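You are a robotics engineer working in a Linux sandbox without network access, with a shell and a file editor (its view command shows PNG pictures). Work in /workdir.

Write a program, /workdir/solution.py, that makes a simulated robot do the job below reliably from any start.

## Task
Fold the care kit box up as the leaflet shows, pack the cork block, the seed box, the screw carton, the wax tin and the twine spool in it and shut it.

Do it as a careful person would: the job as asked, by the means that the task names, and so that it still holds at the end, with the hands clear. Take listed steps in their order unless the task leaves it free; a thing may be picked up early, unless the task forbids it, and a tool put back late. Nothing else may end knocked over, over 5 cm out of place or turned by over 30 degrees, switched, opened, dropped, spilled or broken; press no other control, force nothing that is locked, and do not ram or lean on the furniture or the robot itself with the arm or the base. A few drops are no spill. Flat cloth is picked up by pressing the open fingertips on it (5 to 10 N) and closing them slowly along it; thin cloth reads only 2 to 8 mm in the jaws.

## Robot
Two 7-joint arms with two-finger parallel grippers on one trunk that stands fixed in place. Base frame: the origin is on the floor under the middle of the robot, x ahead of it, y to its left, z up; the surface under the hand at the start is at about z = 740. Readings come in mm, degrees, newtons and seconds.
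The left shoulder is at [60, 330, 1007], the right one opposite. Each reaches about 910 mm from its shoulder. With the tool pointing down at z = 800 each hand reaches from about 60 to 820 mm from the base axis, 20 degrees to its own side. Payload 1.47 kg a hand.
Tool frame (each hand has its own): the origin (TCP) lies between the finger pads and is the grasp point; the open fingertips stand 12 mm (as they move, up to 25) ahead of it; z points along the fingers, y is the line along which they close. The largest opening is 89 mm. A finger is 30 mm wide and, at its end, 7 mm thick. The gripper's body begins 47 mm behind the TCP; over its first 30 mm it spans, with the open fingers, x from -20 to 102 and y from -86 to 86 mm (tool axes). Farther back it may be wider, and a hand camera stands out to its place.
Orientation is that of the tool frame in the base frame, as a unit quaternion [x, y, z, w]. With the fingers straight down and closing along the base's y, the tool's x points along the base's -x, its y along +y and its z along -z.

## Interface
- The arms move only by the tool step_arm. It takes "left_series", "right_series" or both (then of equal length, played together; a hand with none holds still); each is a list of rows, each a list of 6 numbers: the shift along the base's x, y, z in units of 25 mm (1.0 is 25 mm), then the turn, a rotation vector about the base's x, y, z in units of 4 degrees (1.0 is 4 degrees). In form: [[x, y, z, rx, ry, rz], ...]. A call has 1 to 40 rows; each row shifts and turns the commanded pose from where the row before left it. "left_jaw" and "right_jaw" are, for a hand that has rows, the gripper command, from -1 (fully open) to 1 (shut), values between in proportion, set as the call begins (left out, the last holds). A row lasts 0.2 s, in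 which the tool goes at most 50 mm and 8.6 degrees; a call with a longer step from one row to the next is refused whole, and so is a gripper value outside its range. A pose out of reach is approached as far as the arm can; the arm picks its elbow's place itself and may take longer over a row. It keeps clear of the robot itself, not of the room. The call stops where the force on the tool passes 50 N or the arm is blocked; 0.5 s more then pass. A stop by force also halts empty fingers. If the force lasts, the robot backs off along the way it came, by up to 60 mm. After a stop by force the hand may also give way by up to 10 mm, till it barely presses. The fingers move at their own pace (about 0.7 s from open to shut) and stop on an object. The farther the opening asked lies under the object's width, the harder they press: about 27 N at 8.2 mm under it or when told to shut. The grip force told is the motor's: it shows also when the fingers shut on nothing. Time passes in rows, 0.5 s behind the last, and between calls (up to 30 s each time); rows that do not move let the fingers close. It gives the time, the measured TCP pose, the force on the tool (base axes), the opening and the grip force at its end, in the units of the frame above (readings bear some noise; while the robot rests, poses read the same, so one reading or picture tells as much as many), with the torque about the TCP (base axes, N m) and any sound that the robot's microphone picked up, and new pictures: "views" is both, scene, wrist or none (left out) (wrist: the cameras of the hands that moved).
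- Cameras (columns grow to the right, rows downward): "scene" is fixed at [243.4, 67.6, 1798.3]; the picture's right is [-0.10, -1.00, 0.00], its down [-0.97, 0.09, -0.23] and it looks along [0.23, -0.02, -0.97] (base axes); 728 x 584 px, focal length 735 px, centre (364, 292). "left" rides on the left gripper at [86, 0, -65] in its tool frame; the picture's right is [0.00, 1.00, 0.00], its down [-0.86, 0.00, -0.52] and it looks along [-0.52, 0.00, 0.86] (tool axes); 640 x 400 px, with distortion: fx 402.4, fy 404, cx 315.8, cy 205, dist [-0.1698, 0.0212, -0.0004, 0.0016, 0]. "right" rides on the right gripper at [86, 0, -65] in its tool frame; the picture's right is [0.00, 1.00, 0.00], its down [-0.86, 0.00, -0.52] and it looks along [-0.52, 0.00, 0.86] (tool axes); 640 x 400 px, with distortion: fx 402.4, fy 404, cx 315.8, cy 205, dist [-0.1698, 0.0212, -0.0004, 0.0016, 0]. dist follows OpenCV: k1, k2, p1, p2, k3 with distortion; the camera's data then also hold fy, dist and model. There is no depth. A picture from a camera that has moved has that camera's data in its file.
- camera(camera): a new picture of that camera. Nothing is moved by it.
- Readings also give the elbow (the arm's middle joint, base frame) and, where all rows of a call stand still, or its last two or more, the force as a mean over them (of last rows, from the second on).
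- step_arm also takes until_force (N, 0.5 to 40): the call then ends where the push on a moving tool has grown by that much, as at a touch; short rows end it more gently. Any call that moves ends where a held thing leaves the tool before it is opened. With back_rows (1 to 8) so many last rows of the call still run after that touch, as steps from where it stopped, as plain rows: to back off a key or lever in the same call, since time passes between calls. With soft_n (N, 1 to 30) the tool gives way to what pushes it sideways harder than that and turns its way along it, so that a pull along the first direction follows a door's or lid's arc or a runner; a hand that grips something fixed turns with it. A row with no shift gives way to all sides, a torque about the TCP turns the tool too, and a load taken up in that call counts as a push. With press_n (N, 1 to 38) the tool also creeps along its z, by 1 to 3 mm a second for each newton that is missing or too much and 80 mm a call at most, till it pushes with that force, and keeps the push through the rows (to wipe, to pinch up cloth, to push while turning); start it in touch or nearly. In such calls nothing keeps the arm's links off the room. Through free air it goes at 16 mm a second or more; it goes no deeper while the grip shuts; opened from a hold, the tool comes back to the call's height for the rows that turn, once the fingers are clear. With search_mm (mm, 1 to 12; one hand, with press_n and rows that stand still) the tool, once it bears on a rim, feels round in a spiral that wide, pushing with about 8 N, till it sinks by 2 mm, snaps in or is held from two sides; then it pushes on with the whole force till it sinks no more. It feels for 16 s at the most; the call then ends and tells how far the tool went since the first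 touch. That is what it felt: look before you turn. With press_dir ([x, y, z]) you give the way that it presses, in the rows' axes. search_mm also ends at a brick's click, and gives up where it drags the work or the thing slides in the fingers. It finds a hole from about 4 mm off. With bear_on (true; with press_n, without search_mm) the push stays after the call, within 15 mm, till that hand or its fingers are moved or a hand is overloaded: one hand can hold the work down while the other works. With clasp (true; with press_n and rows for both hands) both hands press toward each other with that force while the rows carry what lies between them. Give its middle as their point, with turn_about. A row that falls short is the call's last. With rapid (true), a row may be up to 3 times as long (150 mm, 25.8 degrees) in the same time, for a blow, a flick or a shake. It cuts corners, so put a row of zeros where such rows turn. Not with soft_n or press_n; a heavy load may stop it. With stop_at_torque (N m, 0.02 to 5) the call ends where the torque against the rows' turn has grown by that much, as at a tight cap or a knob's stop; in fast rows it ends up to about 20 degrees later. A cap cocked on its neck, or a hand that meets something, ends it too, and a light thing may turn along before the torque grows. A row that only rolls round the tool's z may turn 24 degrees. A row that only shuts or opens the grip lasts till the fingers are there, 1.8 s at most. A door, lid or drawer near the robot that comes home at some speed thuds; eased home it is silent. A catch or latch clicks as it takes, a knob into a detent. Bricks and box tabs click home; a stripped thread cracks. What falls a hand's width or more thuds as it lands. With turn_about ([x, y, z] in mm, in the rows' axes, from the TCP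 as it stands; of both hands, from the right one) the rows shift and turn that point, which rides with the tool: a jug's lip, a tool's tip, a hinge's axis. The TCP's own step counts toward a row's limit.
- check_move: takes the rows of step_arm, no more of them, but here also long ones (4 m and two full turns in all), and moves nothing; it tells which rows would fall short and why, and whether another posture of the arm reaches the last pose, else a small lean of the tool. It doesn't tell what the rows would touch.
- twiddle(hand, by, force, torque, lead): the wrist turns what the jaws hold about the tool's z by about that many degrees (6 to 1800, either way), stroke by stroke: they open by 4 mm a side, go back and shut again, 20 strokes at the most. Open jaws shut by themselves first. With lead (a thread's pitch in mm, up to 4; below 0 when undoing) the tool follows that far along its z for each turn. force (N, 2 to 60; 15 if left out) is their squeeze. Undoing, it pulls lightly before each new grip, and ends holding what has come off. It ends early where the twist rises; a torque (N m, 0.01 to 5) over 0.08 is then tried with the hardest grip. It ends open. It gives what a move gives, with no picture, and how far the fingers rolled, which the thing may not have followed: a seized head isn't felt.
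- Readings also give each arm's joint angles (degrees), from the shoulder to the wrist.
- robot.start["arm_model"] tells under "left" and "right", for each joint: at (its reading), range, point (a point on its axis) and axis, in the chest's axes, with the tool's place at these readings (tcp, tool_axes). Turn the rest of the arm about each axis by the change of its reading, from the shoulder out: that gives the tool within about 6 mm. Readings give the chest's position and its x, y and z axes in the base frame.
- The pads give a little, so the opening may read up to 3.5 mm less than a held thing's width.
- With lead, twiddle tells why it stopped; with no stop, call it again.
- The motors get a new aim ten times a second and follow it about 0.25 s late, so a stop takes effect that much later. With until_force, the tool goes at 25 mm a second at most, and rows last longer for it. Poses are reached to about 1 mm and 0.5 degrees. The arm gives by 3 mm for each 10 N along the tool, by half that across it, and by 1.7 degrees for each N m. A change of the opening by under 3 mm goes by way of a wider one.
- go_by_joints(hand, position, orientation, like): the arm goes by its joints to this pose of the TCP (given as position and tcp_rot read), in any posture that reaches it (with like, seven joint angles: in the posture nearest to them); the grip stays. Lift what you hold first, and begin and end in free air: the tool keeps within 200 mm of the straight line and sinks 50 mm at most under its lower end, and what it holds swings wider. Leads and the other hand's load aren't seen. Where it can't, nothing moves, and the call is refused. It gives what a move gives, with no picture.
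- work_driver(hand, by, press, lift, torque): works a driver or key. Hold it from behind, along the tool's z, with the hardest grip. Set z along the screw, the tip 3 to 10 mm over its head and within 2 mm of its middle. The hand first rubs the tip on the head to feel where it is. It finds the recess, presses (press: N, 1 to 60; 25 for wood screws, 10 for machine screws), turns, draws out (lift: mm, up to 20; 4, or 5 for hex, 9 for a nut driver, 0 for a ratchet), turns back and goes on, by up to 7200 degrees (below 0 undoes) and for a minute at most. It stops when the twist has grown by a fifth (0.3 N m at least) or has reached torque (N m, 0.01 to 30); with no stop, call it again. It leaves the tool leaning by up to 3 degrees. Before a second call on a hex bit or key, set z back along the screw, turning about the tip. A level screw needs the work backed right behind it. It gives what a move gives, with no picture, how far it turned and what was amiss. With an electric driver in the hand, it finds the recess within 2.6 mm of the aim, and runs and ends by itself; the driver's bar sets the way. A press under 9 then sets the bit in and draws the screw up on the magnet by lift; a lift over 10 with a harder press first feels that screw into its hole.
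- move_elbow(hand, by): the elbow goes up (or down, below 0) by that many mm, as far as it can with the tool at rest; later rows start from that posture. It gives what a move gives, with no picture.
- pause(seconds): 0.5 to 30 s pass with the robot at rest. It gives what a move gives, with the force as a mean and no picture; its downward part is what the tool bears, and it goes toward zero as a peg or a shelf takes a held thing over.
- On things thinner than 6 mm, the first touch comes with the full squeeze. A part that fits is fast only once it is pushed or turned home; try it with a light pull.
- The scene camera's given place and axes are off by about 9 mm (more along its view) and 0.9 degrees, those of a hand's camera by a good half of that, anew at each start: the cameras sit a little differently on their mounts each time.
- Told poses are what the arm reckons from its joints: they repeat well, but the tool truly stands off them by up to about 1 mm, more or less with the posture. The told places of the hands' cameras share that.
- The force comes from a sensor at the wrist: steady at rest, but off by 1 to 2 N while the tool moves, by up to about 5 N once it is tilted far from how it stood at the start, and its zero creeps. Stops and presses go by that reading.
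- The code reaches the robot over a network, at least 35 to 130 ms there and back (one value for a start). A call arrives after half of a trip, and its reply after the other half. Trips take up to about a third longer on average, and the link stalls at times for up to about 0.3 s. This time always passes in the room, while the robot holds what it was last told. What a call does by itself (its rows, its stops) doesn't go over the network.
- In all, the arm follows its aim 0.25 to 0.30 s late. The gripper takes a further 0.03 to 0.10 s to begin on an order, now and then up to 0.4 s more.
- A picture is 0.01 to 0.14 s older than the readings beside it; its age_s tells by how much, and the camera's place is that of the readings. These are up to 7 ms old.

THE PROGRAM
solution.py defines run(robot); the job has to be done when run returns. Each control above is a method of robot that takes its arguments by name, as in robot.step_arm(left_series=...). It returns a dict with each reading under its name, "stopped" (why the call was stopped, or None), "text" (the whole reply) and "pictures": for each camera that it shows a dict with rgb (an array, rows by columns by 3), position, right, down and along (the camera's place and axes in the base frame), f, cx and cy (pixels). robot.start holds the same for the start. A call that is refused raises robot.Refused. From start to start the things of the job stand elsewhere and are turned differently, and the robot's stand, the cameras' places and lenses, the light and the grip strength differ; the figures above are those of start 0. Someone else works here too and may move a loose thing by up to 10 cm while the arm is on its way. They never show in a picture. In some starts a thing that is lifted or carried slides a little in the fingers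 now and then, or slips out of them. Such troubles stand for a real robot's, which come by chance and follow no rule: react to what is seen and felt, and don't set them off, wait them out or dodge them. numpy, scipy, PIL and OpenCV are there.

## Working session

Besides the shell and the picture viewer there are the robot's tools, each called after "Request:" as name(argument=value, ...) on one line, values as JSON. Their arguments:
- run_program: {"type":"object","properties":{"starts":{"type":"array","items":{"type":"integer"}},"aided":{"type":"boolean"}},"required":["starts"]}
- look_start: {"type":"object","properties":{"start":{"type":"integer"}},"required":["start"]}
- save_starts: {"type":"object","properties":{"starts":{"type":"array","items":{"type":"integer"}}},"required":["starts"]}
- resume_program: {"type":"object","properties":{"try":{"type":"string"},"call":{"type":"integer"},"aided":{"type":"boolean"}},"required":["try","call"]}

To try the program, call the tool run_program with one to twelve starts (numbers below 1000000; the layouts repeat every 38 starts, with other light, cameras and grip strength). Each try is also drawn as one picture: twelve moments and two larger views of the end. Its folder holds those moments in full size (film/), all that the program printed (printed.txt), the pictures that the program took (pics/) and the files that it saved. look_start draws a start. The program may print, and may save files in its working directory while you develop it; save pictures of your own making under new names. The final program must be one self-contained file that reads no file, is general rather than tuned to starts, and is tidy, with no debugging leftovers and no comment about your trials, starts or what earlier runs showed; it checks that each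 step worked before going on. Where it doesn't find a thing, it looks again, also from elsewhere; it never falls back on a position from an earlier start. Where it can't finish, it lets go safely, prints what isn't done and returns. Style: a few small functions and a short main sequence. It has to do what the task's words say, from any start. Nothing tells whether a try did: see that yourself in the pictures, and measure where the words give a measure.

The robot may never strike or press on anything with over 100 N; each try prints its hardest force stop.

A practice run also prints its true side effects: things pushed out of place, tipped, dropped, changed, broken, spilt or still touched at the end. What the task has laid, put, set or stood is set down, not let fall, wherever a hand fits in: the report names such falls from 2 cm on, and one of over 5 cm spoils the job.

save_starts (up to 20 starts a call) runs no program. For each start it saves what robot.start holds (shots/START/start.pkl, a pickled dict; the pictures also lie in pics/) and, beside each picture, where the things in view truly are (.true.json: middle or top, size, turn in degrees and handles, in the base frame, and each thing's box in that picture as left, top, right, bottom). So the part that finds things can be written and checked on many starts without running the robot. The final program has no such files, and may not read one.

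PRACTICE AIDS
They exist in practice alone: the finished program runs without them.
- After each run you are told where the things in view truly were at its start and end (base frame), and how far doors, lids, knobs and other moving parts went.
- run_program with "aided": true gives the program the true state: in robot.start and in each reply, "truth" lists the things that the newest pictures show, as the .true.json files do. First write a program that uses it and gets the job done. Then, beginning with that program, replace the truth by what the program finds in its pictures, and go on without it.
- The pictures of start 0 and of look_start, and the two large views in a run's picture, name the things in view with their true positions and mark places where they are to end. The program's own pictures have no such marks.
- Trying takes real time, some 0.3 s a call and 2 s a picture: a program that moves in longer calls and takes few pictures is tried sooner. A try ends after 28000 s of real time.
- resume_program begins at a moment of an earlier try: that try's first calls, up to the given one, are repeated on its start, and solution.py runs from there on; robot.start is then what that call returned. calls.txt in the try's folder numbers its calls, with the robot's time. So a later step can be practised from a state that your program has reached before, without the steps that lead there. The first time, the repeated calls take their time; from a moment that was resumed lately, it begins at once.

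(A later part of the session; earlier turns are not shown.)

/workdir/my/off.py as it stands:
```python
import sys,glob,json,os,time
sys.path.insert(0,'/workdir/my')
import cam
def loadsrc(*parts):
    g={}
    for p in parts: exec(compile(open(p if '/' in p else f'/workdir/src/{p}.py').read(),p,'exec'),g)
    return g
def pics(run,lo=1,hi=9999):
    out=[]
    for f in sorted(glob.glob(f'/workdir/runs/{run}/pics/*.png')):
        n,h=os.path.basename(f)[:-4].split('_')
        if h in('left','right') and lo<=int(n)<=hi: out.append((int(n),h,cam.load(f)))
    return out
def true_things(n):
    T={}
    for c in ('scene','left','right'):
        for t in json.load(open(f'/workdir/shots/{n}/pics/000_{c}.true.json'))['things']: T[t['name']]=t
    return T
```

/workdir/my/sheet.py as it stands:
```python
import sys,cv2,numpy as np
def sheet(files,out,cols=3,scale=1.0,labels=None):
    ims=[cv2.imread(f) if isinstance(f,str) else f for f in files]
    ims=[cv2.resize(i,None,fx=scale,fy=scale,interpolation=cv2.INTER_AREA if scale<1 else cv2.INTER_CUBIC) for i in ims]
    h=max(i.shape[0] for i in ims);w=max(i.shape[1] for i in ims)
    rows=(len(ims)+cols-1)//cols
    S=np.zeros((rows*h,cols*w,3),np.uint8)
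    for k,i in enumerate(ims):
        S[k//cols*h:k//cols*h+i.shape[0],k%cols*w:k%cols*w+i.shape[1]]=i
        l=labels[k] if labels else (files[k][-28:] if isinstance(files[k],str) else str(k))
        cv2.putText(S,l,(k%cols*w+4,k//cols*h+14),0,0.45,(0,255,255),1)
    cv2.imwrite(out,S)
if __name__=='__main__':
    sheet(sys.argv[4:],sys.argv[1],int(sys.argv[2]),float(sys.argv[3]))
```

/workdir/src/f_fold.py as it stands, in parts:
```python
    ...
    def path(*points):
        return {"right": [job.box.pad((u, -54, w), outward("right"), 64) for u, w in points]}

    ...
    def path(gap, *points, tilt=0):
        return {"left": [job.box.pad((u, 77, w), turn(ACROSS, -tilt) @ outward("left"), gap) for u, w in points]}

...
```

```bash
cd /workdir && cut -c1-210 runs/047_start4/log.txt | sed -n '1,400p' | grep -v "survey" | cut -c1-190
```

```text
==== step 0 finding the flat box after call 0 t 0 01:11:18
==== step 1 sliding it into reach after call 21 t 27.8 01:11:55
22 t31 slide_blank<place_blank L [ 96.7 123.1   6.4] F[-0.  -0.1 -0.5] g0.0 R [ 198.2 -113.6    6. ] F[-0.1  0.  -0.2] g0.0
23 t36 slide_blank<place_blank L [ 82.  238.3   2.6] F[ 0.8 -6.6 13.8] g0.0 R [164.3  -4.4   2.3] F[ 1.1 -4.7 13.5] g0.0
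24 t37 rise<slide_blank<place_blank L [ 94.9 122.5  54.7] F[ 0.1 -0.4  0. ] g0.0 R [ 197.1 -113.9   54.3] F[ 0.3 -0.8  0. ] g0.0
25 t39 locate<place_blank R [  40.3 -130.   145.8] F[0.1 0.4 0.2] g0.0
26 look<locate<place_blank PIC right box 474.0 -140.0 3.0 
   recognise True err [-2.9 -0.2 -0.1] agree 0.93 was off [-12.5  28.7  -3. ]
   TRUTH USED
27 t42 slide_blank<place_blank L [ 96.3 121.9   7. ] F[ 0.2 -0.1  0. ] g0.0 R [ 198.8 -114.1    6.4] F[ 0.1 -0.1  0.1] g0.0
28 t45 slide_blank<place_blank L [ 93.3 139.9   2.7] F[ 0.9 -6.3 13.3] g0.0 R [186.2 -99.4   2. ] F[ 4.3 -4.4 13.6] g0.0
29 t46 rise<slide_blank<place_blank L [ 95.5 124.3  55.2] F[ 0.1 -0.1  0. ] g0.0 R [ 198.  -113.8   54.4] F[ 0.2 -0.2 -0.3] g0.0
30 t48 locate<place_blank R [  39.3 -130.5  145.9] F[0.3 0.1 0.5] g0.0
31 look<locate<place_blank PIC right box 464.0 -119.0 1.0 
   recognise True err [-3.  -0.4 -0. ] agree 0.81 was off [-3.9  7.1 -1. ]
   TRUTH USED
==== step 2 folding the sides after call 31 t 48.5 01:12:30
32 t50 fold_sides L [ 0.5 46.3 66.6] F[ 0.4 -0.  -0.2] g0.0 R [   0.1 -164.8  145.9] F[ 0.4 -0.1  0. ] g0.0
33 t52 hold<fold_sides L [-1.  44.  65.7] F[-0.  -0.2  0.2] g0.0
34 t52 hold<fold_sides L [ 1.1 44.2  9.2] F[ 0.3 -0.2  0.3] g0.0
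35 t55 press<bear_on<hold L [-0.3 45.5  2.4] F[-8.2  8.7 38.2] g0.0
36 t56 locate<fold_sides R [   0.4 -165.   146.7] F[ 0.2 -0.1  0. ] g0.0
37 look<locate<fold_sides PIC right box 464.0 -119.0 1.0 
   recognise True err [-2.5 -0.8  0. ] agree 0.91 was off [0. 0. 0.]
   TRUTH USED
38 t58 pry_up<fold_panel<fold_sides R [  -0.  -165.2    4.5] F[ 0.4 -0.2  0.2] g0.0
39 t59 pry_up<fold_panel<fold_sides R [  -0.4 -162.6   -0.4] F[-0.5  0.1  2.6] g0.0
40 t63 press<pry_up<fold_panel R [  -0.2 -147.7   30. ] F[ -2.3 -11.    4.4] g0.0
41 t64 fold_panel<fold_sides R [  -0.1 -126.9   42.5] F[-3.2 -6.   8.9] g0.0
42 t66 fold_panel<fold_sides R [  -0.  -161.3    0.5] F[ 0.1 -0.3 -0.2] g0.0
43 t74 fold_panel<fold_sides R [  0.  -91.3  21.2] F[ -0.8 -10.1   4.5] g0.0
44 t77 fold_panel<fold_sides R [   0.6 -137.7   64.2] F[ 0.3 -0.   0.1] g0.0
45 t79 locate<fold_sides R [  -0.6 -165.   145.5] F[ 0.1 -0.3 -0.1] g0.0
46 look<locate<fold_sides PIC right box 465.0 -120.0 1.0 rs=83 rbe=-8
   recognise True err [-2.5 -0.7  0.1] agree 0.81 was off [-1.  1.  0.]
   TRUTH USED
47 t82 fold_sides L [ -5.9 166.  124.4] F[ 0.1 -0.   0. ] g0.0 R [  0.6 -45.3  66.7] F[0.3 0.1 0.2] g0.0
48 t83 hold<fold_sides R [ -0.7 -44.4  65.8] F[ 0.1 -0.2  0.1] g0.0
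49 t84 hold<fold_sides R [  0.6 -44.7   8.2] F[ 0.1 -0.1  0. ] g0.0
50 t87 press<bear_on<hold R [ -1.3 -45.    2. ] F[-8.2 -7.2 38.9] g0.0
51 t88 locate<fold_sides L [ -0.6 165.2 145.8] F[ 0.2 -0.2  0.2] g0.0
52 look<locate<fold_sides PIC left box 464.0 -119.0 1.0 rs=83 rbe=-8 rfe=-8
   recognise True err [-1.3 -0.2 -0.1] agree 0.57 was off [ 1. -1.  0.]
53 t90 pry_up<fold_panel<fold_sides L [  0.4 163.7   5.4] F[-0.1  0.   0.1] g0.0
54 t91 pry_up<fold_panel<fold_sides L [  0.5 163.7   0.1] F[-1.4 -0.1  2.6] g0.0
55 t95 press<pry_up<fold_panel L [  1.2 149.2  29.4] F[-1.6 13.4  5.8] g0.0
56 t96 fold_panel<fold_sides L [  1.2 124.7  39.1] F[1.2 3.7 1.5] g0.0
57 t99 fold_panel<fold_sides L [ -0.5 162.4   3.2] F[ 0.2 -0.3 -0.1] g0.0
58 t107 fold_panel<fold_sides L [ 0.8 91.9 21.3] F[-2.3  9.   5.2] g0.0
59 t109 fold_panel<fold_sides L [ -1.1 137.7  64.7] F[ 0.2 -0.2 -0.1] g0.0
60 t111 locate<fold_sides L [ -0.4 164.3 145.9] F[ 0.1 -0.2  0.1] g0.0
61 look<locate<fold_sides PIC left box 465.0 -119.0 1.0 rs=83 rbe=-8 rfe=-8 ls=83 lbe=-8
   recognise True err [-1.8 -0.  -0.1] agree 0.54 was off [-2.3 -0.2 -0.1]
==== step 3 folding the ears after call 61 t 110.6 01:14:24
62 t113 sweep_ear<fold_ears L [-104.8  141.    10.8] F[-0.  -0.2  0. ] g0.0
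63 t119 sweep_ear<fold_ears L [-46.3  68.5  11.4] F[ 0.1 -0.6  0.3] g0.0
64 t121 sweep_ear<fold_ears L [-92.4  73.4  65.1] F[-0.  -0.1 -0.1] g0.0
65 t123 sweep_ear<fold_ears L [105.7 140.7  11.4] F[ 0.2 -0.2  0.1] g0.0
66 t129 sweep_ear<fold_ears L [46.7 68.5 10.4] F[ 0.5 -0.5  0. ] g0.0
67 t131 sweep_ear<fold_ears L [92.3 72.9 66.2] F[-0.2 -0.3  0.3] g0.0
68 t133 locate<fold_ears L [ -1.  139.6 145.1] F[-0.2 -0.5  0. ] g0.0
69 look<locate<fold_ears PIC left box 466.0 -118.0 1.0 rs=83 rbe=-8 rfe=-8 lfe=82 lbe=83 ls=80
   recognise True err [-1.6 -0.4 -0.1] agree 0.52 was off [-2.8 -1.  -0.1]
70 t136 fold_ears L [48.6 72.2 67.3] F[ 0.2 -0.  -0.1] g0.0 R [  -6.6 -164.2  128.1] F[0.3 0.1 0.2] g0.0
71 t137 hold<fold_ears L [48.5 72.5 65.9] F[ 0.2 -0.1  0.3] g0.0
72 t138 hold<fold_ears L [47.1 71.5  8.4] F[ 0.1 -0.2  0.1] g0.0
73 t140 press<bear_on<hold L [45.8 72.3  2.3] F[ 0.2  0.4 38. ] g0.0
74 t142 locate<fold_ears R [  -0.2 -166.1  145.5] F[ 0.3 -0.3  0. ] g0.0
75 look<locate<fold_ears PIC right box 464.0 -118.0 1.0 lbe=83 ls=80 lfe=82 rs=83
   recognise True err [-1.8 -0.9 -0. ] agree 0.90 was off [ 0.4 -0.4 -0.1]
76 t144 sweep_ear<fold_ears R [-105.1 -140.6   10.3] F[ 0.3 -0.   0. ] g0.0
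77 t150 sweep_ear<fold_ears R [-46.8 -68.7  11.7] F[0.  0.3 0. ] g0.0
78 t152 sweep_ear<fold_ears R [-92.1 -73.3  65.9] F[-0.2  0.   0.2] g0.0
79 t155 sweep_ear<fold_ears R [ 106.5 -140.1   10.6] F[ 0.6 -0.   0.4] g0.0
80 t161 sweep_ear<fold_ears R [ 45.9 -68.7  10.9] F[0.4 0.7 0.2] g0.0
81 t163 sweep_ear<fold_ears R [ 91.6 -73.3  66.2] F[ 0.2 -0.   0.2] g0.0
82 t165 locate<fold_ears R [  -0.2 -139.6  145.4] F[ 0.4 -0.   0. ] g0.0
83 look<locate<fold_ears PIC right box 464.0 -118.0 1.0 lbe=83 ls=80 lfe=82 rs=80 rbe=85
   recognise True err [-2.1 -1.  -0. ] agree 0.63 was off [-1.8 -0.9 -0. ]
   TRUTH USED
==== step 4 folding and locking the front wall after call 83 t 164.6 01:16:10
84 t168 crease_front_wall<fold_front_wall R [-183.6  -27.    96.1] F[ 0.3 -0.3  0.2] g0.0
85 t169 pry_up<crease_front_wall<fold_front_wall R [-183.   -23.8    5. ] F[0.4 0.3 0.1] g0.0
86 t170 pry_up<crease_front_wall<fold_front_wall R [-183.8  -26.    -1.3] F[ 0.2 -0.1  0.2] g0.0
87 t175 press<pry_up<crease_front_wall R [-152.3  -26.4   62.2] F[-3.1 -0.9  0.5] g0.0
88 t179 crease_front_wall<fold_front_wall R [-89.6 -23.8  35.8] F[-2.9 -0.4  1.8] g0.0
89 t180 crease_front_wall<fold_front_wall R [-139.4  -40.    90.3] F[0.3 0.1 0.2] g0.0
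90 t184 locate<crease_front_wall<fold_front_wall R [ -59.7 -150.7  144.8] F[ 0.5 -0.1  0.2] g0.0
91 look<locate<crease_front_wall PIC right box 466.0 -119.0 2.0 lbe=83 ls=79 lfe=82 fw=43 rbe=85 rfe=83
   recognise True err [-1.2 -7.3  1.1] agree 0.79 was off [-2.   1.1 -1. ]
   TRUTH USED
92 t186 locate<raise_front_wall<fold_front_wall R [ 119.5 -150.6  147. ] F[ 0.5 -0.   0.2] g0.0
93 look<locate<raise_front_wall PIC right box 466.0 -119.0 2.0 lbe=83 ls=79 lfe=82 fw=43 rbe=85 wt=1
   recognise True err [-2.8 -0.5 -0.2] agree 0.92 was off [0. 0. 0.]
   TRUTH USED
94 t189 raise_front_wall<fold_front_wall R [-96.4 -52.9  79.3] F[ 0.4 -0.1  0.3] g64.1
95 t192 raise_front_wall<fold_front_wall R [-92.9 -55.   -2.1] F[-2.1 -0.1  5. ] g64.7
96 t195 press<raise_front_wall<fold_front_wall R [-30.9 -54.9  21.9] F[-0.  -0.1  0.3] g64.4
97 t198 raise_front_wall<fold_front_wall R [-45.1 -53.9  20.2] F[0.2 0.2 0.3] g64.4
98 t200 raise_front_wall<fold_front_wall R [-46.5 -54.2  -0.9] F[-0.4 -0.6  4.7] g64.7
99 t201 press<bear_on<raise_front_wall R [-46.2 -54.2  -2.5] F[-2.7 -1.4 20.3] g66.1
100 t204 locate<lock_front_wall<fold_front_wall L [108.2 155.6 118.3] F[ 0.1 -0.2 -0.1] g0.0
101 look<locate<lock_front_wall PIC left box 466.0 -119.0 2.0 rfe=83 rs=79 wt=-1 rbe=85 lfe=82 lbe=83
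   recognise True err [-1.3  1.4 -0.7] agree 0.96 was off [0. 0. 0.]
102 t206 lock_front_wall<fold_front_wall L [-59.3 100.3 100.1] F[ 0.3 -0.3  0.1] g45.5
103 t207 lock_front_wall<fold_front_wall L [-57.5  77.1  73.4] F[ 0.1  0.1 -0.2] g45.5
104 t210 lock_front_wall<fold_front_wall L [-60.   76.9   6.9] F[ 0.3 -0.2  0.1] g45.5
105 t211 lock_front_wall<fold_front_wall L [-58.6  76.8   2.1] F[ 0.5 -0.1  1.2] g45.5
106 t213 lock_front_wall<fold_front_wall L [-65.2  76.5   1.9] F[ 2.  -0.4  2.7] g46.1
107 t214 lock_front_wall<fold_front_wall L [-65.5  77.    3.6] F[ 0.6 -0.3  3. ] g26.1
108 t216 lock_front_wall<fold_front_wall L [-69.   77.    3.3] F[-2.5  0.2  2.4] g2.9
109 t217 lock_front_wall<fold_front_wall L [-70.7  77.1   3.7] F[ 0.3 -0.7 -2.8] g3.5
110 t218 lock_front_wall<fold_front_wall L [-69.9  77.2   4.4] F[ 0.2 -1.4 -5. ] g2.9
111 t220 grip<lock_front_wall<fold_front_wall L [-69.8  77.1   4.6] F[ 0.2 -0.2  0. ] g29.9
112 t222 rise<lock_front_wall<fold_front_wall L [-69.1  77.5  66. ] F[-0.1 -0.6 -0.3] g29.9
113 t223 lock_front_wall<fold_front_wall R [-53.7 -55.1  24. ] F[0.7 0.7 1.3] g63.2 !! stopped in row 3 (right hand): the held thing left the tool; the commanded pose is now the measured one
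114 t224 lock_front_wall<fold_front_wall R [-54.  -54.6  68.4] F[0.4 0.2 0.1] g63.2
==== step 5 folding the lid's wings and flap after call 114 t 224.2 01:18:05
115 t226 fold_lid_edges R [   0.2 -165.7  146.3] F[0.7 0.1 0.4] g63.2
116 t228 locate<fold_lid_edges L [ 60.  148.9 145.4] F[-0.  -0.6 -0.5] g29.9
117 look<locate<fold_lid_edges PIC left box 463.0 -118.0 2.0 lbe=83 rs=79 ls=79 rbe=85 rfe=83 lfe=82
   recognise False err [ 1.7  0.3 -0.7] agree 0.23 was off [ 1.7  0.3 -0.7]
   TRUTH USED
118 t230 grip_front_wall<fold_lid_edges L [-69.8  72.2  66.1] F[ 0.2 -0.2 -0.1] g34.8
119 t232 grip_front_wall<fold_lid_edges L [-71.3  70.   20.3] F[ 0.2 -0.2 -0.1] g34.8
120 t234 grip<grip_front_wall<fold_lid_edges L [-71.4  69.1  20.1] F[ 0.3 -0.   0.1] g3.2
TROUBLE the front wall is not in the left hand Traceback (most recent call last):
  File "solution.py", line 1235, in _step
    try: step(job)
         ~~~~^^^^^
  File "solution.py", line 794, in fold_lid_edges
    grip_front_wall(job)
    ~~~~~~~~~~~~~~~^^^^^
  File "solution.py", line 768, in grip_front_wall
    raise Trouble("the front wall is not in the left hand")
<run_path>.Trouble: the front wall is not in the left hand

121 t236 grip<let_go L [-71.5  69.2  20.3] F[-0.  -0.2  0.1] g14.8
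122 t238 let_go L [-72.2  69.1 146.6] F[ 0.1 -0.2 -0.2] g14.8
123 t238 let_go R [  -0.1 -164.9  146.2] F[0.3 0.2 0.3] g63.2
```

```bash
cd /workdir && for n in 7 12 16; do echo "== $n"; grep -E "recognise" runs/047_start$n/log.txt | awk '{$1="";print}' | cut -c1-60 | paste -sd'|' | cut -c1-900;  grep -E "crease|raise_front" runs/047_start$n/log.txt | cut -c1-170 | head -14; done; ls runs | tail -32 | paste -sd' '; sed -n '/^def run/,$p' runs/024_start4/solution.py
```

```text
== 7
 True err [-0.6 -0.8 0.6] agree 1.00 was off [-30.4 7.4 3. ]| True err [-1.5 -0.8 1.1] agree 0.99 was off [-11. 1.8 1. ]| True err [-1.3 0. 1.1] agree 1.00 was off [-1.5 0.2 1.1]| True err [-1.9 -0.4 1.1] agree 0.96 was off [-2.3 -0. 1.1]| True err [-0.6 -0. 1.1] agree 0.63 was off [ 0.1 -1.4 1.1]| True err [-0.2 0.4 0.9] agree 0.57 was off [-1.6 -0. 1.1]| True err [-0.9 -0.5 1. ] agree 0.54 was off [-1.2 -0.7 0.9]| True err [-1.2 0.1 0.9] agree 0.91 was off [ 1.1 -0.5 1. ]| True err [-1.2 -0.1 1. ] agree 0.96 was off [-1.2 0.1 0.9]| True err [-0.5 1.7 0.3] agree 1.00 was off [-2.2 0.9 -0. ]| True err [-0.5 -1.6 0.6] agree 1.00 was off [-0.5 1.7 0.3]
84 t173 crease_front_wall<fold_front_wall R [-183.7  -25.3   94.8] F[-0.3  0.1  0.4] g0.0
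85 t175 pry_up<crease_front_wall<fold_front_wall R [-183.4  -24.4    5.5] F[ 0.2  0.3 -0.2] g0.0
86 t176 pry_up<crease_front_wall<fold_front_wall R [-184.6  -25.2   -1. ] F[-0.3 -0.   0. ] g0.0
87 t181 press<pry_up<crease_front_wall R [-152.1  -26.3   62. ] F[-3.4 -1.8  0.5] g0.0
88 t184 crease_front_wall<fold_front_wall R [-89.6 -24.4  36. ] F[-3.6  0.1  2.3] g0.0
89 t186 crease_front_wall<fold_front_wall R [-139.9  -40.1   89.7] F[-0.3 -0.4 -0.2] g0.0
90 t190 locate<crease_front_wall<fold_front_wall R [ -59.5 -150.6  146.1] F[-0.4 -0.1  0.4] g0.0
91 look<locate<crease_front_wall PIC right box 471.0 -190.0 0.0 lbe=84 ls=80 lfe=82 rbe=83 fw=14 rfe=84
92 t193 locate<raise_front_wall<fold_front_wall R [ 119.1 -149.9  147.5] F[-0.2 -0.2 -0.2] g0.0
93 look<locate<raise_front_wall PIC right box 471.0 -190.0 0.0 lbe=84 ls=80 lfe=82 rbe=83 fw=14 wt=65
94 t196 raise_front_wall<fold_front_wall R [-95.5 -53.3  79. ] F[-0.5 -0.6  0. ] g64.4
95 t198 raise_front_wall<fold_front_wall R [-91.8 -53.9  -2.8] F[-0.7 -0.9  6.1] g64.8
96 t199 press<raise_front_wall<fold_front_wall R [-89.1 -53.6  -2.1] F[ 1.8 -0.6  4.4] g65.2 !! stopped in row 2 (right hand): the held thing left the tool; the commanded
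    raise_front_wall(job)
== 12
 True err [-0.6 0.2 -0.1] agree 0.99 was off [-4.3 3.6 5. ]| True err [-0.7 0.3 -0.6] agree 0.99 was off [-4. 1.9 1. ]| True err [ 0.3 -0.5 -0.6] agree 1.00 was off [-0.7 0.3 -0.6| True err [-0.3 -0.1 -0.5] agree 0.97 was off [-0.8 0.5 -0.6| False err [ 0.7 -1. -0.5] agree 0.18 was off [ 0.7 -1. -0.5| False err [-1. -0. 0.] agree 0.16 was off [-1. -0. 0.]| False err [ 0. -1. 0.] agree 0.38 was off [ 0. -1. 0.]| True err [ 0.5 0.3 -0.7] agree 0.98 was off [1. 0. 0.]| True err [ 0.6 -0.2 -0.6] agree 1.00 was off [ 1.5 0.4 -0.7| True err [ 0.5 -1.2 0.2] agree 0.76 was off [-0.4 0.8 -0.6]| True err [ 0.8 0.8 -0. ] agree 1.00 was off [ 0.5 -1.2 0.2]| True err [ 1. 1.6 -0.2] agree 1.00 was off [ 0.8 0.8 -0. ]| True err [ 1.2 0.8 -0.5] agree 0.69 was off [ 2. 1.6 -0.2]
84 t165 crease_front_wall<fold_front_wall R [-183.   -25.9   96.6] F[ 0.  -0.5 -0.2] g0.0
85 t166 pry_up<crease_front_wall<fold_front_wall R [-183.1  -25.6    4.6] F[ 0.3 -0.6  0.3] g0.0
86 t167 pry_up<crease_front_wall<fold_front_wall R [-184.   -24.4   -0.4] F[ 0.  -0.1  0. ] g0.0
87 t171 press<pry_up<crease_front_wall R [-153.5  -25.1   62.5] F[-2.8 -1.7 -0.2] g0.0
88 t175 crease_front_wall<fold_front_wall R [-89.7 -24.1  35.8] F[-3.9  0.2  1.7] g0.0
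89 t177 crease_front_wall<fold_front_wall R [-139.7  -40.2   89.9] F[-0.1 -0.3  0.1] g0.0
90 t180 locate<crease_front_wall<fold_front_wall R [ -59.5 -149.5  146.7] F[ 0.  -0.1  0.3] g0.0
91 look<locate<crease_front_wall PIC right box 464.0 -234.0 -1.0 lbe=83 ls=79 lfe=82 fw=44 rbe=82 rfe=83
92 t182 locate<raise_front_wall<fold_front_wall R [ 120.  -150.2  145.7] F[0.1 0.3 0.6] g0.0
93 look<locate<raise_front_wall PIC right box 464.0 -234.0 -1.0 lbe=83 ls=79 lfe=82 fw=44 rbe=82 wt=1
94 t184 raise_front_wall<fold_front_wall R [-97.2 -54.5  79.7] F[-0.3 -0.1  0.2] g64.0
95 t186 raise_front_wall<fold_front_wall R [-91.1 -53.8  -1.8] F[-0.2 -1.   5.6] g64.4
96 t190 press<raise_front_wall<fold_front_wall R [-35.5 -53.1  22. ] F[-0.1 -0.3  0.3] g64.0
97 t192 raise_front_wall<fold_front_wall R [-45.4 -54.6  20. ] F[-0.1 -0.2  0.1] g64.0
== 16
 True err [-0.8 0.9 -0.3] agree 0.62 was off [-42.4 -45.9 12| False err [-7.6 -1. 16.7] agree 0.03 was off [-7.6 -1. 16.7| False err [-0.2 1.9 9. ] agree 0.09 was off [-0.2 1.9 9. ]| True err [ 0.3 0.4 -0.1] agree 0.62 was off [-5.7 3.7 15. ]| True err [-0.1 0.9 0. ] agree 0.65 was off [-6.6 -1. 5.9]| True err [-0.7 0.2 0.6] agree 0.76 was off [ 0.3 -2. 9. ]| True err [-0.1 0.8 0.2] agree 0.76 was off [-0.9 -1.1 4. ]| True err [-0.6 0.4 0.2] agree 0.76 was off [-1.1 0.7 0.2]| True err [-0.2 1. 0.2] agree 0.59 was off [-0.7 1.4 0.2]| False err [0.8 0.1 0.2] agree 0.20 was off [0.8 0.1 0.2]| False err [-1. -0.1 0. ] agree 0.13 was off [-1. -0.1 0. ]| False err [-0.9 -1.1 0. ] agree 0.25 was off [-0.9 -1.1 0. | True err [-0.4 0.2 -0.1] agree 0.61 was off [1. 0.1 0. ]| True err [-0.4 0. -0.2] agree 0.80 was off [-0.4 0.2 -0.1]| True err [ 0.3 9.8 -1.5] agree 0.68 was off [-2.6 1.9 -0.2]| Tru
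109 t219 crease_front_wall<fold_front_wall R [-184.2  -25.8   96.4] F[ 0.4  0.1 -0.1] g0.0
110 t221 pry_up<crease_front_wall<fold_front_wall R [-184.4  -25.5    4.4] F[ 0.5 -0.1  0. ] g0.0
111 t222 pry_up<crease_front_wall<fold_front_wall R [-183.7  -24.8   -1. ] F[ 0.4  0.2 -0.2] g0.0
112 t226 press<pry_up<crease_front_wall R [-152.2  -25.6   62.1] F[-3.1 -0.6 -0.2] g0.0
113 t230 crease_front_wall<fold_front_wall R [-89.8 -24.5  35.6] F[-2.7 -0.1  1.2] g0.0
114 t232 crease_front_wall<fold_front_wall R [-139.7  -39.6   89.7] F[ 0.6  0.2 -0.3] g0.0
115 t235 locate<crease_front_wall<fold_front_wall R [ -59.6 -150.8  145.9] F[ 0.5 -0.1 -0.1] g0.0
116 look<locate<crease_front_wall PIC right box 464.0 -152.0 -4.0 lbe=84 ls=80 lfe=82 fw=43 rbe=83 rfe=83
117 t238 locate<raise_front_wall<fold_front_wall R [ 120.6 -149.7  146.6] F[0.5 0.  0.1] g0.0
118 look<locate<raise_front_wall PIC right box 464.0 -152.0 -4.0 lbe=84 ls=80 lfe=82 fw=43 rbe=83 wt=1
119 t240 raise_front_wall<fold_front_wall R [-97.8 -54.4  78.8] F[ 0.1 -0.1 -0.1] g64.4
120 t242 raise_front_wall<fold_front_wall R [-92.9 -53.4  -1.7] F[-1.2  0.1  3. ] g64.4
121 t245 press<raise_front_wall<fold_front_wall R [-31.8 -54.4  21.3] F[-0.1 -0.   0.1] g64.4
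122 t248 raise_front_wall<fold_front_wall R [-43.7 -53.4  21.5] F[0.3 0.1 0.1] g64.4
024_start4 025_start4 026_start4 027_start4 028_start4 029_start4 030_start4 031_start4 032_start4 033_start4 034_start4 035_start4 036_start4 037_start4 038_start4 039_start4 040_start4 041_start4 042_start4 043_start4 044_start4 045_start4 046_start12 046_start16 046_start17 046_start23 046_start25 046_start7 047_start12 047_start16 047_start4 047_start7
def run(robot):
    b=Bot(robot);brief(b);B=true_box(b);R=OUT['right'];L=OUT['left'];F=frame(DOWN,[1,0,0])
    b.move(left=B([20,70,50],L));hold(b,B,'left',48,72,bias=(-.15,0),w0=50);brief(b);B=true_box(b)
    O=lambda u,w,v=-54:outer(B,'right',(u,w),0,64,v)
    b.move(right=outer(B,'right',(-142,20),0,89,-54));b.move(right=outer(B,'right',(-129,12),0,64,-54),jaw=jaw_for(64))
    b.move(right=O(-125,2));brief(b)
    press_arc(b,B,'right',(1,0),43,11,50,9,10);brief(b)
    b.move(right=[O(-92,30),O(-77,26)],mm=6);show(b,B,'right');brief(b)
    b.move(right=O(-78,12),mm=8);show(b,B,'right');brief(b)
    b.move(right=O(-78,3),mm=8);show(b,B,'right');brief(b)
    b.still('right',6,press_n=20,bear_on=True,press_dir=unit([-.25,-.05,-1]).tolist());show(b,B,'right');brief(b)
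    b.move(left=[B([48,75,110],L)]);brief(b);B=true_box(b)
    g=38;O=lambda u,w,v=77:outer(B,'left',(u,w),0,g,v)
    b.move(left=[O(-82,100,100),O(-82,75)],jaw=jaw_for(g))
    for w in (40,25,14,5):
        b.move(left=O(-82,w),mm=5,rest=1);show(b,B,'left');brief(b,'','left')
        if b.force('left')[2]>25: return
    for g in (30,22,14,4):
        b.move(left=outer(B,'left',(-77,5),0,max(g,12),77),jaw=jaw_for(g),rest=3);show(b,B,'left');brief(b,'','left')
    show(b,B,'right')
    b.still('left',4,jaw=jaw_for(30));b.move(left=B([-65,72,100],L));V=frame([0,-.6,-.8],[0,1,0]);b.move(left=B([-50,150,100],V));brief(b,'','left')
```

```bash
cd /workdir && sed -n '/step 1/,/step 2/p' runs/047_start16/log.txt | cut -c1-220 | grep -v rise; ls runs/047_start16 runs/047_start16/pics | head -60 | paste -sd' '
```

```text
==== step 1 sliding it into reach after call 21 t 27.2 01:11:54
22 t30 slide_blank<place_blank L [-98.5 124.2   6.1] F[-0.1  0.  -0.1] g0.0 R [ 198.1 -113.8    5.7] F[-0.2 -0.2 -0.1] g0.0
23 t37 slide_blank<place_blank L [-203.2  -21.5    2.8] F[ 4.5  6.1 15.4] g0.0 R [ 163.8 -114.9    2.7] F[ 6.9 -0.  14.6] g0.0
25 t40 locate<place_blank R [156.8 -55.8 146.5] F[-0.  -0.3 -0.2] g0.0
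26 look<locate<place_blank PIC right box 485.0 -177.0 -77.0 rlw=-1 l=1
   recognise True err [-0.8  0.9 -0.3] agree 0.62 was off [-42.4 -45.9  12.4]
27 t44 slide_blank<place_blank L [-98.5 123.8   5.7] F[-0.1  0.2 -0.2] g0.0 R [ 197.9 -114.5    6. ] F[-0.3 -0.4 -0.3] g0.0
28 t47 slide_blank<place_blank L [-119.3  102.2    2.8] F[ 0.5 -0.6  1.2] g0.0 R [212.6 -71.4   4.1] F[-0.5 -0.7  3.2] g0.0 !! stopped in row 13 (right hand): the force on the tool passed its limit at 50 N (the readings 
30 t50 locate<place_blank R [142.4 -79.1 145.9] F[ 0.2 -0.1  0. ] g0.0
31 look<locate<place_blank PIC right box 481.0 -175.0 -69.0 l=1 rlw=-1
   recognise False err [-7.6 -1.  16.7] agree 0.03 was off [-7.6 -1.  16.7]
   TRUTH USED
32 t53 slide_blank<place_blank L [-98.9 123.1   5.7] F[-0.2  0.2  0. ] g0.0 R [ 198.7 -114.1    5.7] F[ 0.  -0.2  0.1] g0.0
33 t57 slide_blank<place_blank L [-145.8   72.1    2.7] F[ 3.3  4.3 14.8] g0.0 R [217.  -22.5   3.4] F[-1.1 -4.1 16.6] g0.0
35 t60 locate<place_blank R [130.5 -93.4 145.5] F[ 0.1 -0.2 -0.2] g0.0
36 look<locate<place_blank PIC right box 472.0 -168.0 -53.0 l=1
   recognise False err [-0.2  1.9  9. ] agree 0.09 was off [-0.2  1.9  9. ]
   TRUTH USED
37 t63 slide_blank<place_blank L [-97.7 123.1   6.6] F[0.1 0.2 0.6] g0.0 R [ 197.7 -114.     6.6] F[-0.1 -0.   0. ] g0.0
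38 t66 slide_blank<place_blank L [-124.3   99.4    2.8] F[-1.2 -0.6  2.9] g0.0 R [216.6 -59.6   4.8] F[-0.5 -0.1  6.1] g0.0 !! stopped in row 15 (right hand): the force on the tool passed its limit at 50 N (the readings 
40 t69 locate<place_blank R [ 100.9 -115.1  145.9] F[-0.5  0.1  0. ] g0.0
41 look<locate<place_blank PIC right box 468.0 -167.0 -43.0 rlw=-1 l=2
   recognise True err [ 0.3  0.4 -0.1] agree 0.62 was off [-5.7  3.7 15. ]
42 t71 slide_blank<place_blank L [-97.8 123.1   5.7] F[-0.1  0.1  0.1] g0.0 R [ 198.9 -113.6    5.9] F[-0.1  0.1  0.4] g0.0
43 t76 slide_blank<place_blank L [-145.3   76.9    2.7] F[ 2.8  4.7 13.5] g0.0 R [220.7 -18.5   4.4] F[-0.1 -5.7 13.7] g0.0
45 t79 locate<place_blank R [  81.  -122.8  146.2] F[-0.1 -0.1 -0.2] g0.0
46 look<locate<place_blank PIC right box 470.0 -160.0 -24.0 rs=1 rlw=-2
   recognise True err [-0.1  0.9  0. ] agree 0.65 was off [-6.6 -1.   5.9]
47 t82 slide_blank<place_blank L [ 96.5 122.2   6. ] F[-0.1 -0.   0.3] g0.0 R [ 198.8 -114.8    7. ] F[0.3 0.5 2.8] g0.0
48 t86 slide_blank<place_blank L [ 33.4 152.4   2.4] F[ 6.7 -1.5 14.4] g0.0 R [218.5 -24.4   4.3] F[-0.4 -5.  13.8] g0.0
50 t89 locate<place_blank R [  39.5 -129.6  146. ] F[ 0.1  0.4 -0.3] g0.0
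51 look<locate<place_blank PIC right box 460.0 -150.0 -9.0 l=1
   recognise True err [-0.7  0.2  0.6] agree 0.76 was off [ 0.3 -2.   9. ]
52 t92 slide_blank<place_blank L [ 95.6 122.5   5.9] F[-0.   0.1 -0.4] g0.0 R [ 198.1 -113.5    7.1] F[ 0.4 -0.1  1.5] g0.0
53 t94 slide_blank<place_blank L [ 84.9 130.6   2.4] F[ 4.  -2.4 12.9] g0.0 R [216.1 -89.7   4.9] F[-1.  -3.6 15. ] g0.0
55 t97 locate<place_blank R [  39.8 -129.7  146.2] F[ 0.2 -0.3  0. ] g0.0
56 look<locate<place_blank PIC right box 461.0 -151.0 -4.0 rs=1 l=1
   recognise True err [-0.1  0.8  0.2] agree 0.76 was off [-0.9 -1.1  4. ]
==== step 2 folding the sides after call 56 t 97.2 01:24:37
runs/047_start16: calls.txt film film.png log.txt pics pics.jsonl printed.txt solution.py state1.pkl state2.pkl state3.pkl state4.pkl state5.pkl  runs/047_start16/pics: 000_left.json 000_left.png 000_right.json 000_right.png 000_scene.json 000_scene.png 004_right.json 004_right.png 007_right.json 007_right.png 009_right.json 009_right.png 012_right.json 012_right.png 015_left.json 015_left.png 018_left.json 018_left.png 020_left.json 020_left.png 023_left.json 023_left.png 025_left.json 025_left.png 032_right.json 032_right.png 039_right.json 039_right.png 045_right.json 045_right.png 052_right.json 052_right.png 058_right.json 058_right.png 065_right.json 065_right.png 071_right.json 071_right.png 079_right.json 079_right.png 090_right.json 090_right.png 097_left.json 097_left.png
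```

View /workdir/runs/047_start16/film.png

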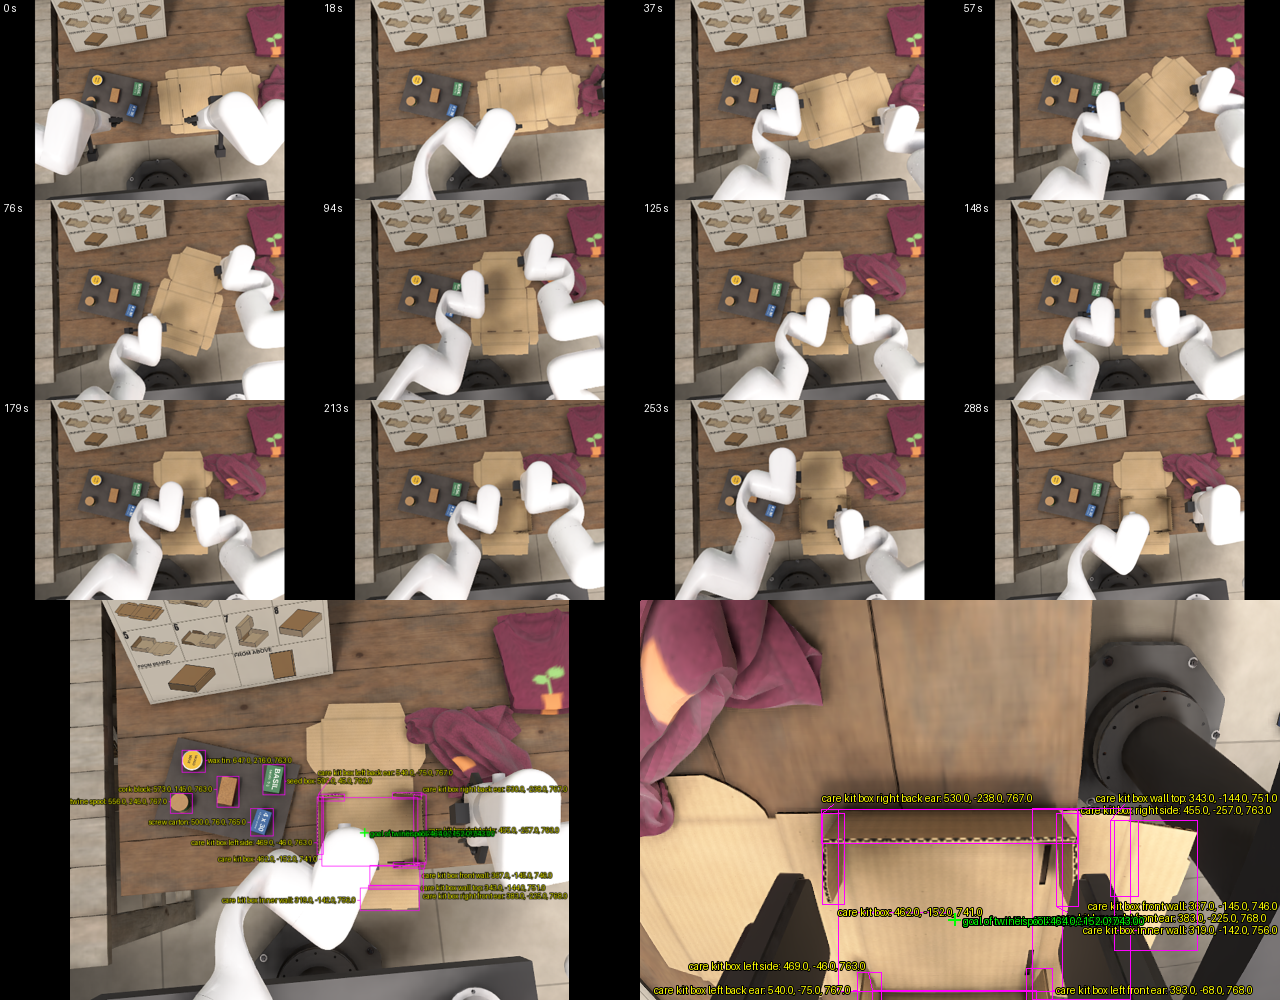

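```bash
cd /workdir && python3 my/sheet.py /tmp/a.png 2 1.0 runs/047_start16/pics/000_scene.png runs/047_start16/pics/012_right.png runs/047_start16/pics/032_right.png runs/047_start16/pics/039_right.png; python3 - <<'E'
import sys;sys.path.insert(0,'/workdir/my')
from off import *
for n in range(28):
    T=true_things(n);b=T['care kit box'];o=[(k,[int(x) for x in v['centre'][:2]] if 'centre' in v else None) for k,v in T.items() if not k.startswith('care kit box') and k not in('cork block','seed box','screw carton','wax tin','twine spool','care kit leaflet')]
    print(n,[int(x) for x in b['centre']],int((b['yaw']+90+180)%360-180),o)
E
```

```text
0 [555, -219, 741] 2 [('goods board', [541, 145])]
1 [579, -211, 741] 7 [('goods board', [548, 213])]
2 [544, -78, 741] -25 [('goods board', [541, 225])]
3 [530, -230, 741] 0 [('goods board', [558, 105])]
4 [501, -241, 741] 5 [('goods board', [540, 222])]
5 [447, -149, 741] -13 [('goods board', [491, 182])]
6 [490, -221, 741] 7 [('goods board', [533, 111])]
7 [592, -252, 741] -17 [('goods board', [515, 143])]
8 [580, -281, 741] -1 [('goods board', [577, 126])]
9 [617, -219, 741] -20 [('goods board', [608, 144])]
10 [533, -159, 741] 14 []
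11 [580, -138, 741] -41 [('goods board', [523, 200])]
12 [464, -236, 741] -16 [('goods board', [522, 88])]
13 [586, -117, 741] 25 [('goods board', [585, 237])]
14 [590, -160, 741] -10 [('goods board', [503, 154])]
15 [590, -150, 741] -23 []
16 [529, -213, 742] -90 [('goods board', [574, 142])]
17 [418, -76, 741] -33 [('goods board', [460, 308])]
18 [448, -209, 741] 10 [('goods board', [513, 109])]
19 [566, -283, 741] 13 [('goods board', [604, 77])]
20 [581, -106, 741] -6 [('goods board', [495, 252])]
21 [555, -201, 741] -16 [('goods board', [546, 152])]
22 [556, -148, 741] -20 [('goods board', [559, 198])]
23 [570, -20, 741] -20 [('goods board', [553, 327])]
24 [581, -248, 741] 12 [('goods board', [561, 88])]
25 [622, -258, 741] -8 []
26 [569, -243, 741] -6 [('goods board', [560, 118])]
27 [566, -110, 741] -23 []
```

View /tmp/a.png

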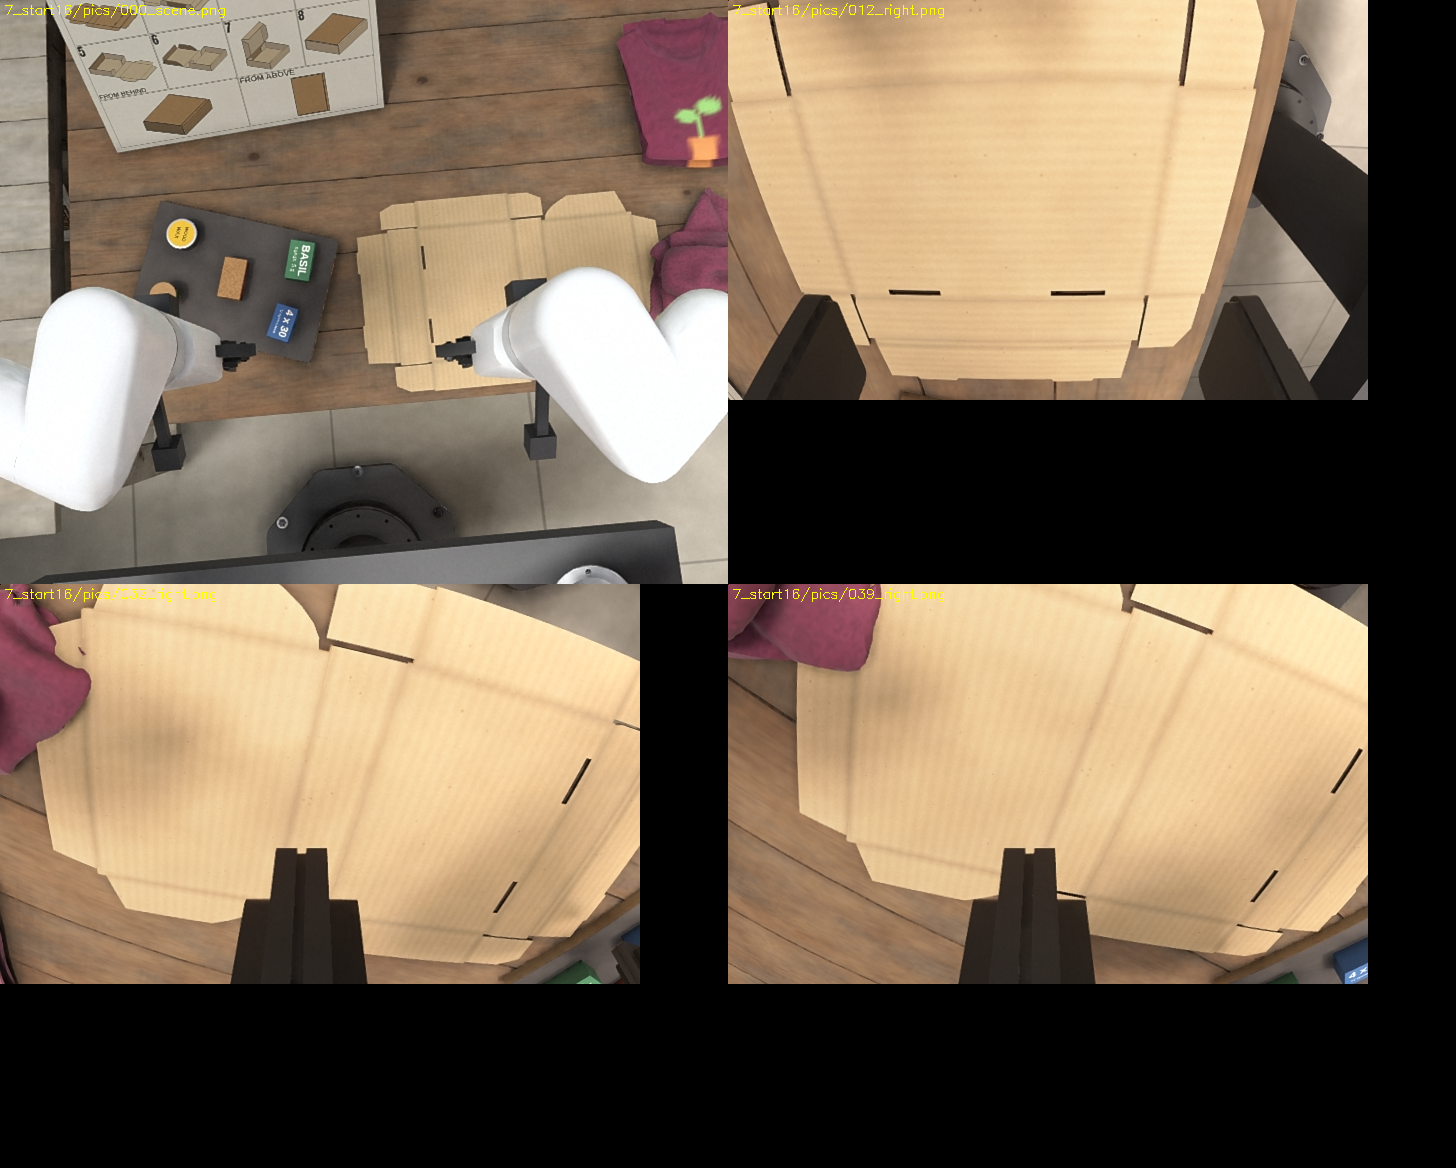

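```bash
cd /workdir && for r in 019 020 021 022 023; do echo "== $r"; sed -n '/^def run/,$p' runs/${r}_start4/solution.py | grep -n -i -E "lift\(|-133|-115|164" | cut -c1-220; grep -E "lifted|wt=" runs/${r}_start4/printed.txt | head -8 | cut -c1-200; done
```

```text
== 019
1  [475.0, -192.0, 741.0] -85.0 0 lbe=84 ls=75 iw=1 fw=88 wt=63 lfe=108 rbe=84
3  [475.0, -192.0, 741.0] -85.0 0 lbe=84 ls=79 iw=3 fw=88 wt=73 lfe=112 rbe=84
5  [476.0, -192.0, 741.0] -85.0 0 lbe=84 ls=79 iw=3 fw=88 wt=74 lfe=112 rbe=84 rs=79
7  [476.0, -192.0, 741.0] -85.0 0 lbe=84 ls=79 iw=3 fw=88 wt=74 lfe=112 rbe=84 rs=79
9  [476.0, -192.0, 741.0] -85.0 0 lbe=84 ls=79 iw=3 fw=88 wt=74 lfe=112 rbe=84 rs=79
11  [476.0, -192.0, 741.0] -85.0 0 lbe=84 ls=79 iw=3 fw=88 wt=74 lfe=113 rbe=84 rs=79
13  [476.0, -192.0, 741.0] -85.0 0 lbe=84 ls=88 iw=4 fw=88 wt=87 lfe=115 rbe=84 rs=88
15  [476.0, -192.0, 741.0] -85.0 0 lbe=84 ls=92 iw=5 fw=88 wt=93 lfe=113 rbe=84 rs=92
== 020
19:    lift(b,B,'right',(-164,-25),(1,0),90,F,10,top=45,end=0,n=12)
7 lifted right [   0.6 -147.6   55.3] F [-0.5 -9.9  3.5] gap 0.0 t 36.1
8 lifted2 right [   1.1 -125.4   65.4] F [ 0.2 -4.4  2.9] gap 0.0 t 37.8
20 lifted left [  1.7 147.8  55. ] F [-2.3 12.   5.5] gap 0.0 t 63.8
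21 lifted2 left [  1.6 124.4  68. ] F [-0.8  4.6  6.7] gap 0.0 t 65.4
58 lifted right [-152.5  -26.1   86.3] F [-4.2 -0.7  1.3] gap 0.0 t 140.1
60  [480.0, -195.0, 741.0] -86.0 0 fw=24 ls=82 wt=125 rs=82 lfe=108 iw=10 lbe=83 rfe=108 rbe=83
64  [479.0, -195.0, 741.0] -86.0 0 fw=9 ls=82 wt=71 rs=82 lfe=83 iw=2 lbe=83 rfe=84 rbe=83
65 lifted right [-55.  -71.   40.1] F [-10.9  -4.1   5.4] gap 89.3 t 154.6
== 021
1  [483.0, -194.0, 741.0] -84.0 0 ls=82 rfe=94 rs=82 lbe=83 wt=57 fw=87 lfe=94 rbe=83
3  [483.0, -194.0, 741.0] -84.0 0 ls=82 rfe=94 rs=81 lbe=83 iw=-1 wt=57 fw=88 lfe=94 rbe=83
5  [483.0, -194.0, 741.0] -84.0 0 ls=82 rfe=94 rs=81 lbe=83 iw=-1 wt=57 fw=88 lfe=94 rbe=83
7  [485.0, -191.0, 741.0] -79.0 0 ls=82 rfe=90 rs=82 lbe=83 iw=6 wt=65 fw=83 lfe=90 rbe=83
10  [486.0, -191.0, 741.0] -79.0 0 ls=87 rfe=89 rs=87 lbe=83 iw=5 wt=84 fw=82 lfe=89 rbe=83
12  [486.0, -191.0, 741.0] -79.0 0 ls=90 rfe=89 rs=90 lbe=83 iw=6 wt=95 fw=82 lfe=89 rbe=83
14  [486.0, -191.0, 741.0] -79.0 0 ls=90 rfe=89 rs=90 lbe=83 iw=13 wt=94 fw=82 lfe=89 rbe=83
16  [486.0, -191.0, 741.0] -79.0 0 ls=90 rfe=89 rs=90 lbe=83 iw=18 wt=92 fw=83 lfe=89 rbe=83
== 022
1  [479.0, -195.0, 741.0] -86.0 0 rfe=84 ls=82 lbe=83 fw=9 wt=71 iw=2 lfe=83 rs=82 rbe=83
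5  [479.0, -195.0, 741.0] -86.0 0 rfe=84 ls=82 lbe=83 fw=9 wt=71 iw=2 lfe=83 rs=82 rbe=83
6 lifted right [-72.5 -54.4  44.1] F [-8.3 -1.1  2.2] gap 64.7 t 157.8
7  [480.0, -195.0, 741.0] -86.0 0 rfe=84 ls=82 lbe=83 fw=43 wt=70 iw=2 lfe=83 rs=82 rbe=83
9  [480.0, -195.0, 741.0] -85.0 0 rfe=93 ls=81 lbe=83 fw=87 wt=58 lfe=93 rs=81 rbe=83
11  [480.0, -195.0, 741.0] -85.0 0 rfe=89 ls=81 lbe=83 fw=84 wt=57 lfe=89 rs=81 rbe=83
13  [480.0, -195.0, 741.0] -85.0 0 rfe=89 ls=81 lbe=83 fw=83 wt=60 lfe=89 rs=81 rbe=83
15  [480.0, -195.0, 741.0] -85.0 0 rfe=88 ls=81 lbe=83 fw=82 wt=62 iw=1 lfe=88 rs=81 rbe=83
== 023
1  [479.0, -195.0, 741.0] -86.0 0 rfe=84 ls=82 lbe=83 fw=9 wt=71 iw=2 lfe=83 rs=82 rbe=83
5  [479.0, -195.0, 741.0] -86.0 0 rfe=84 ls=82 lbe=83 wt=91 iw=4 lfe=83 rs=82 rbe=83
6 lifted right [-114.8  -54.4   49.6] F [-7.8 -0.4  2. ] gap 0.0 t 158.7
7  [480.0, -195.0, 741.0] -85.0 0 rfe=84 ls=82 lbe=83 fw=36 wt=104 iw=2 lfe=83 rs=82 rbe=83
9  [481.0, -194.0, 741.0] -85.0 0 rfe=94 ls=82 lbe=83 fw=82 wt=75 iw=-3 lfe=94 rs=82 rbe=83
11  [483.0, -193.0, 741.0] -84.0 0 rfe=97 ls=82 lbe=83 fw=84 wt=76 iw=-7 lfe=96 rs=82 rbe=83
```

```bash
cd /workdir
ls runs/047_start12/pics/*.png | tail -14 | paste -sd' '; python3 my/sheet.py /tmp/a.png 3 0.8 $(ls runs/047_start12/pics/*.png | tail -12 | head -9)
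```

```text
runs/047_start12/pics/025_left.png runs/047_start12/pics/032_right.png runs/047_start12/pics/038_right.png runs/047_start12/pics/046_right.png runs/047_start12/pics/057_right.png runs/047_start12/pics/065_left.png runs/047_start12/pics/076_left.png runs/047_start12/pics/087_left.png runs/047_start12/pics/094_right.png runs/047_start12/pics/105_right.png runs/047_start12/pics/115_right.png runs/047_start12/pics/117_right.png runs/047_start12/pics/127_left.png runs/047_start12/pics/145_left.png
```

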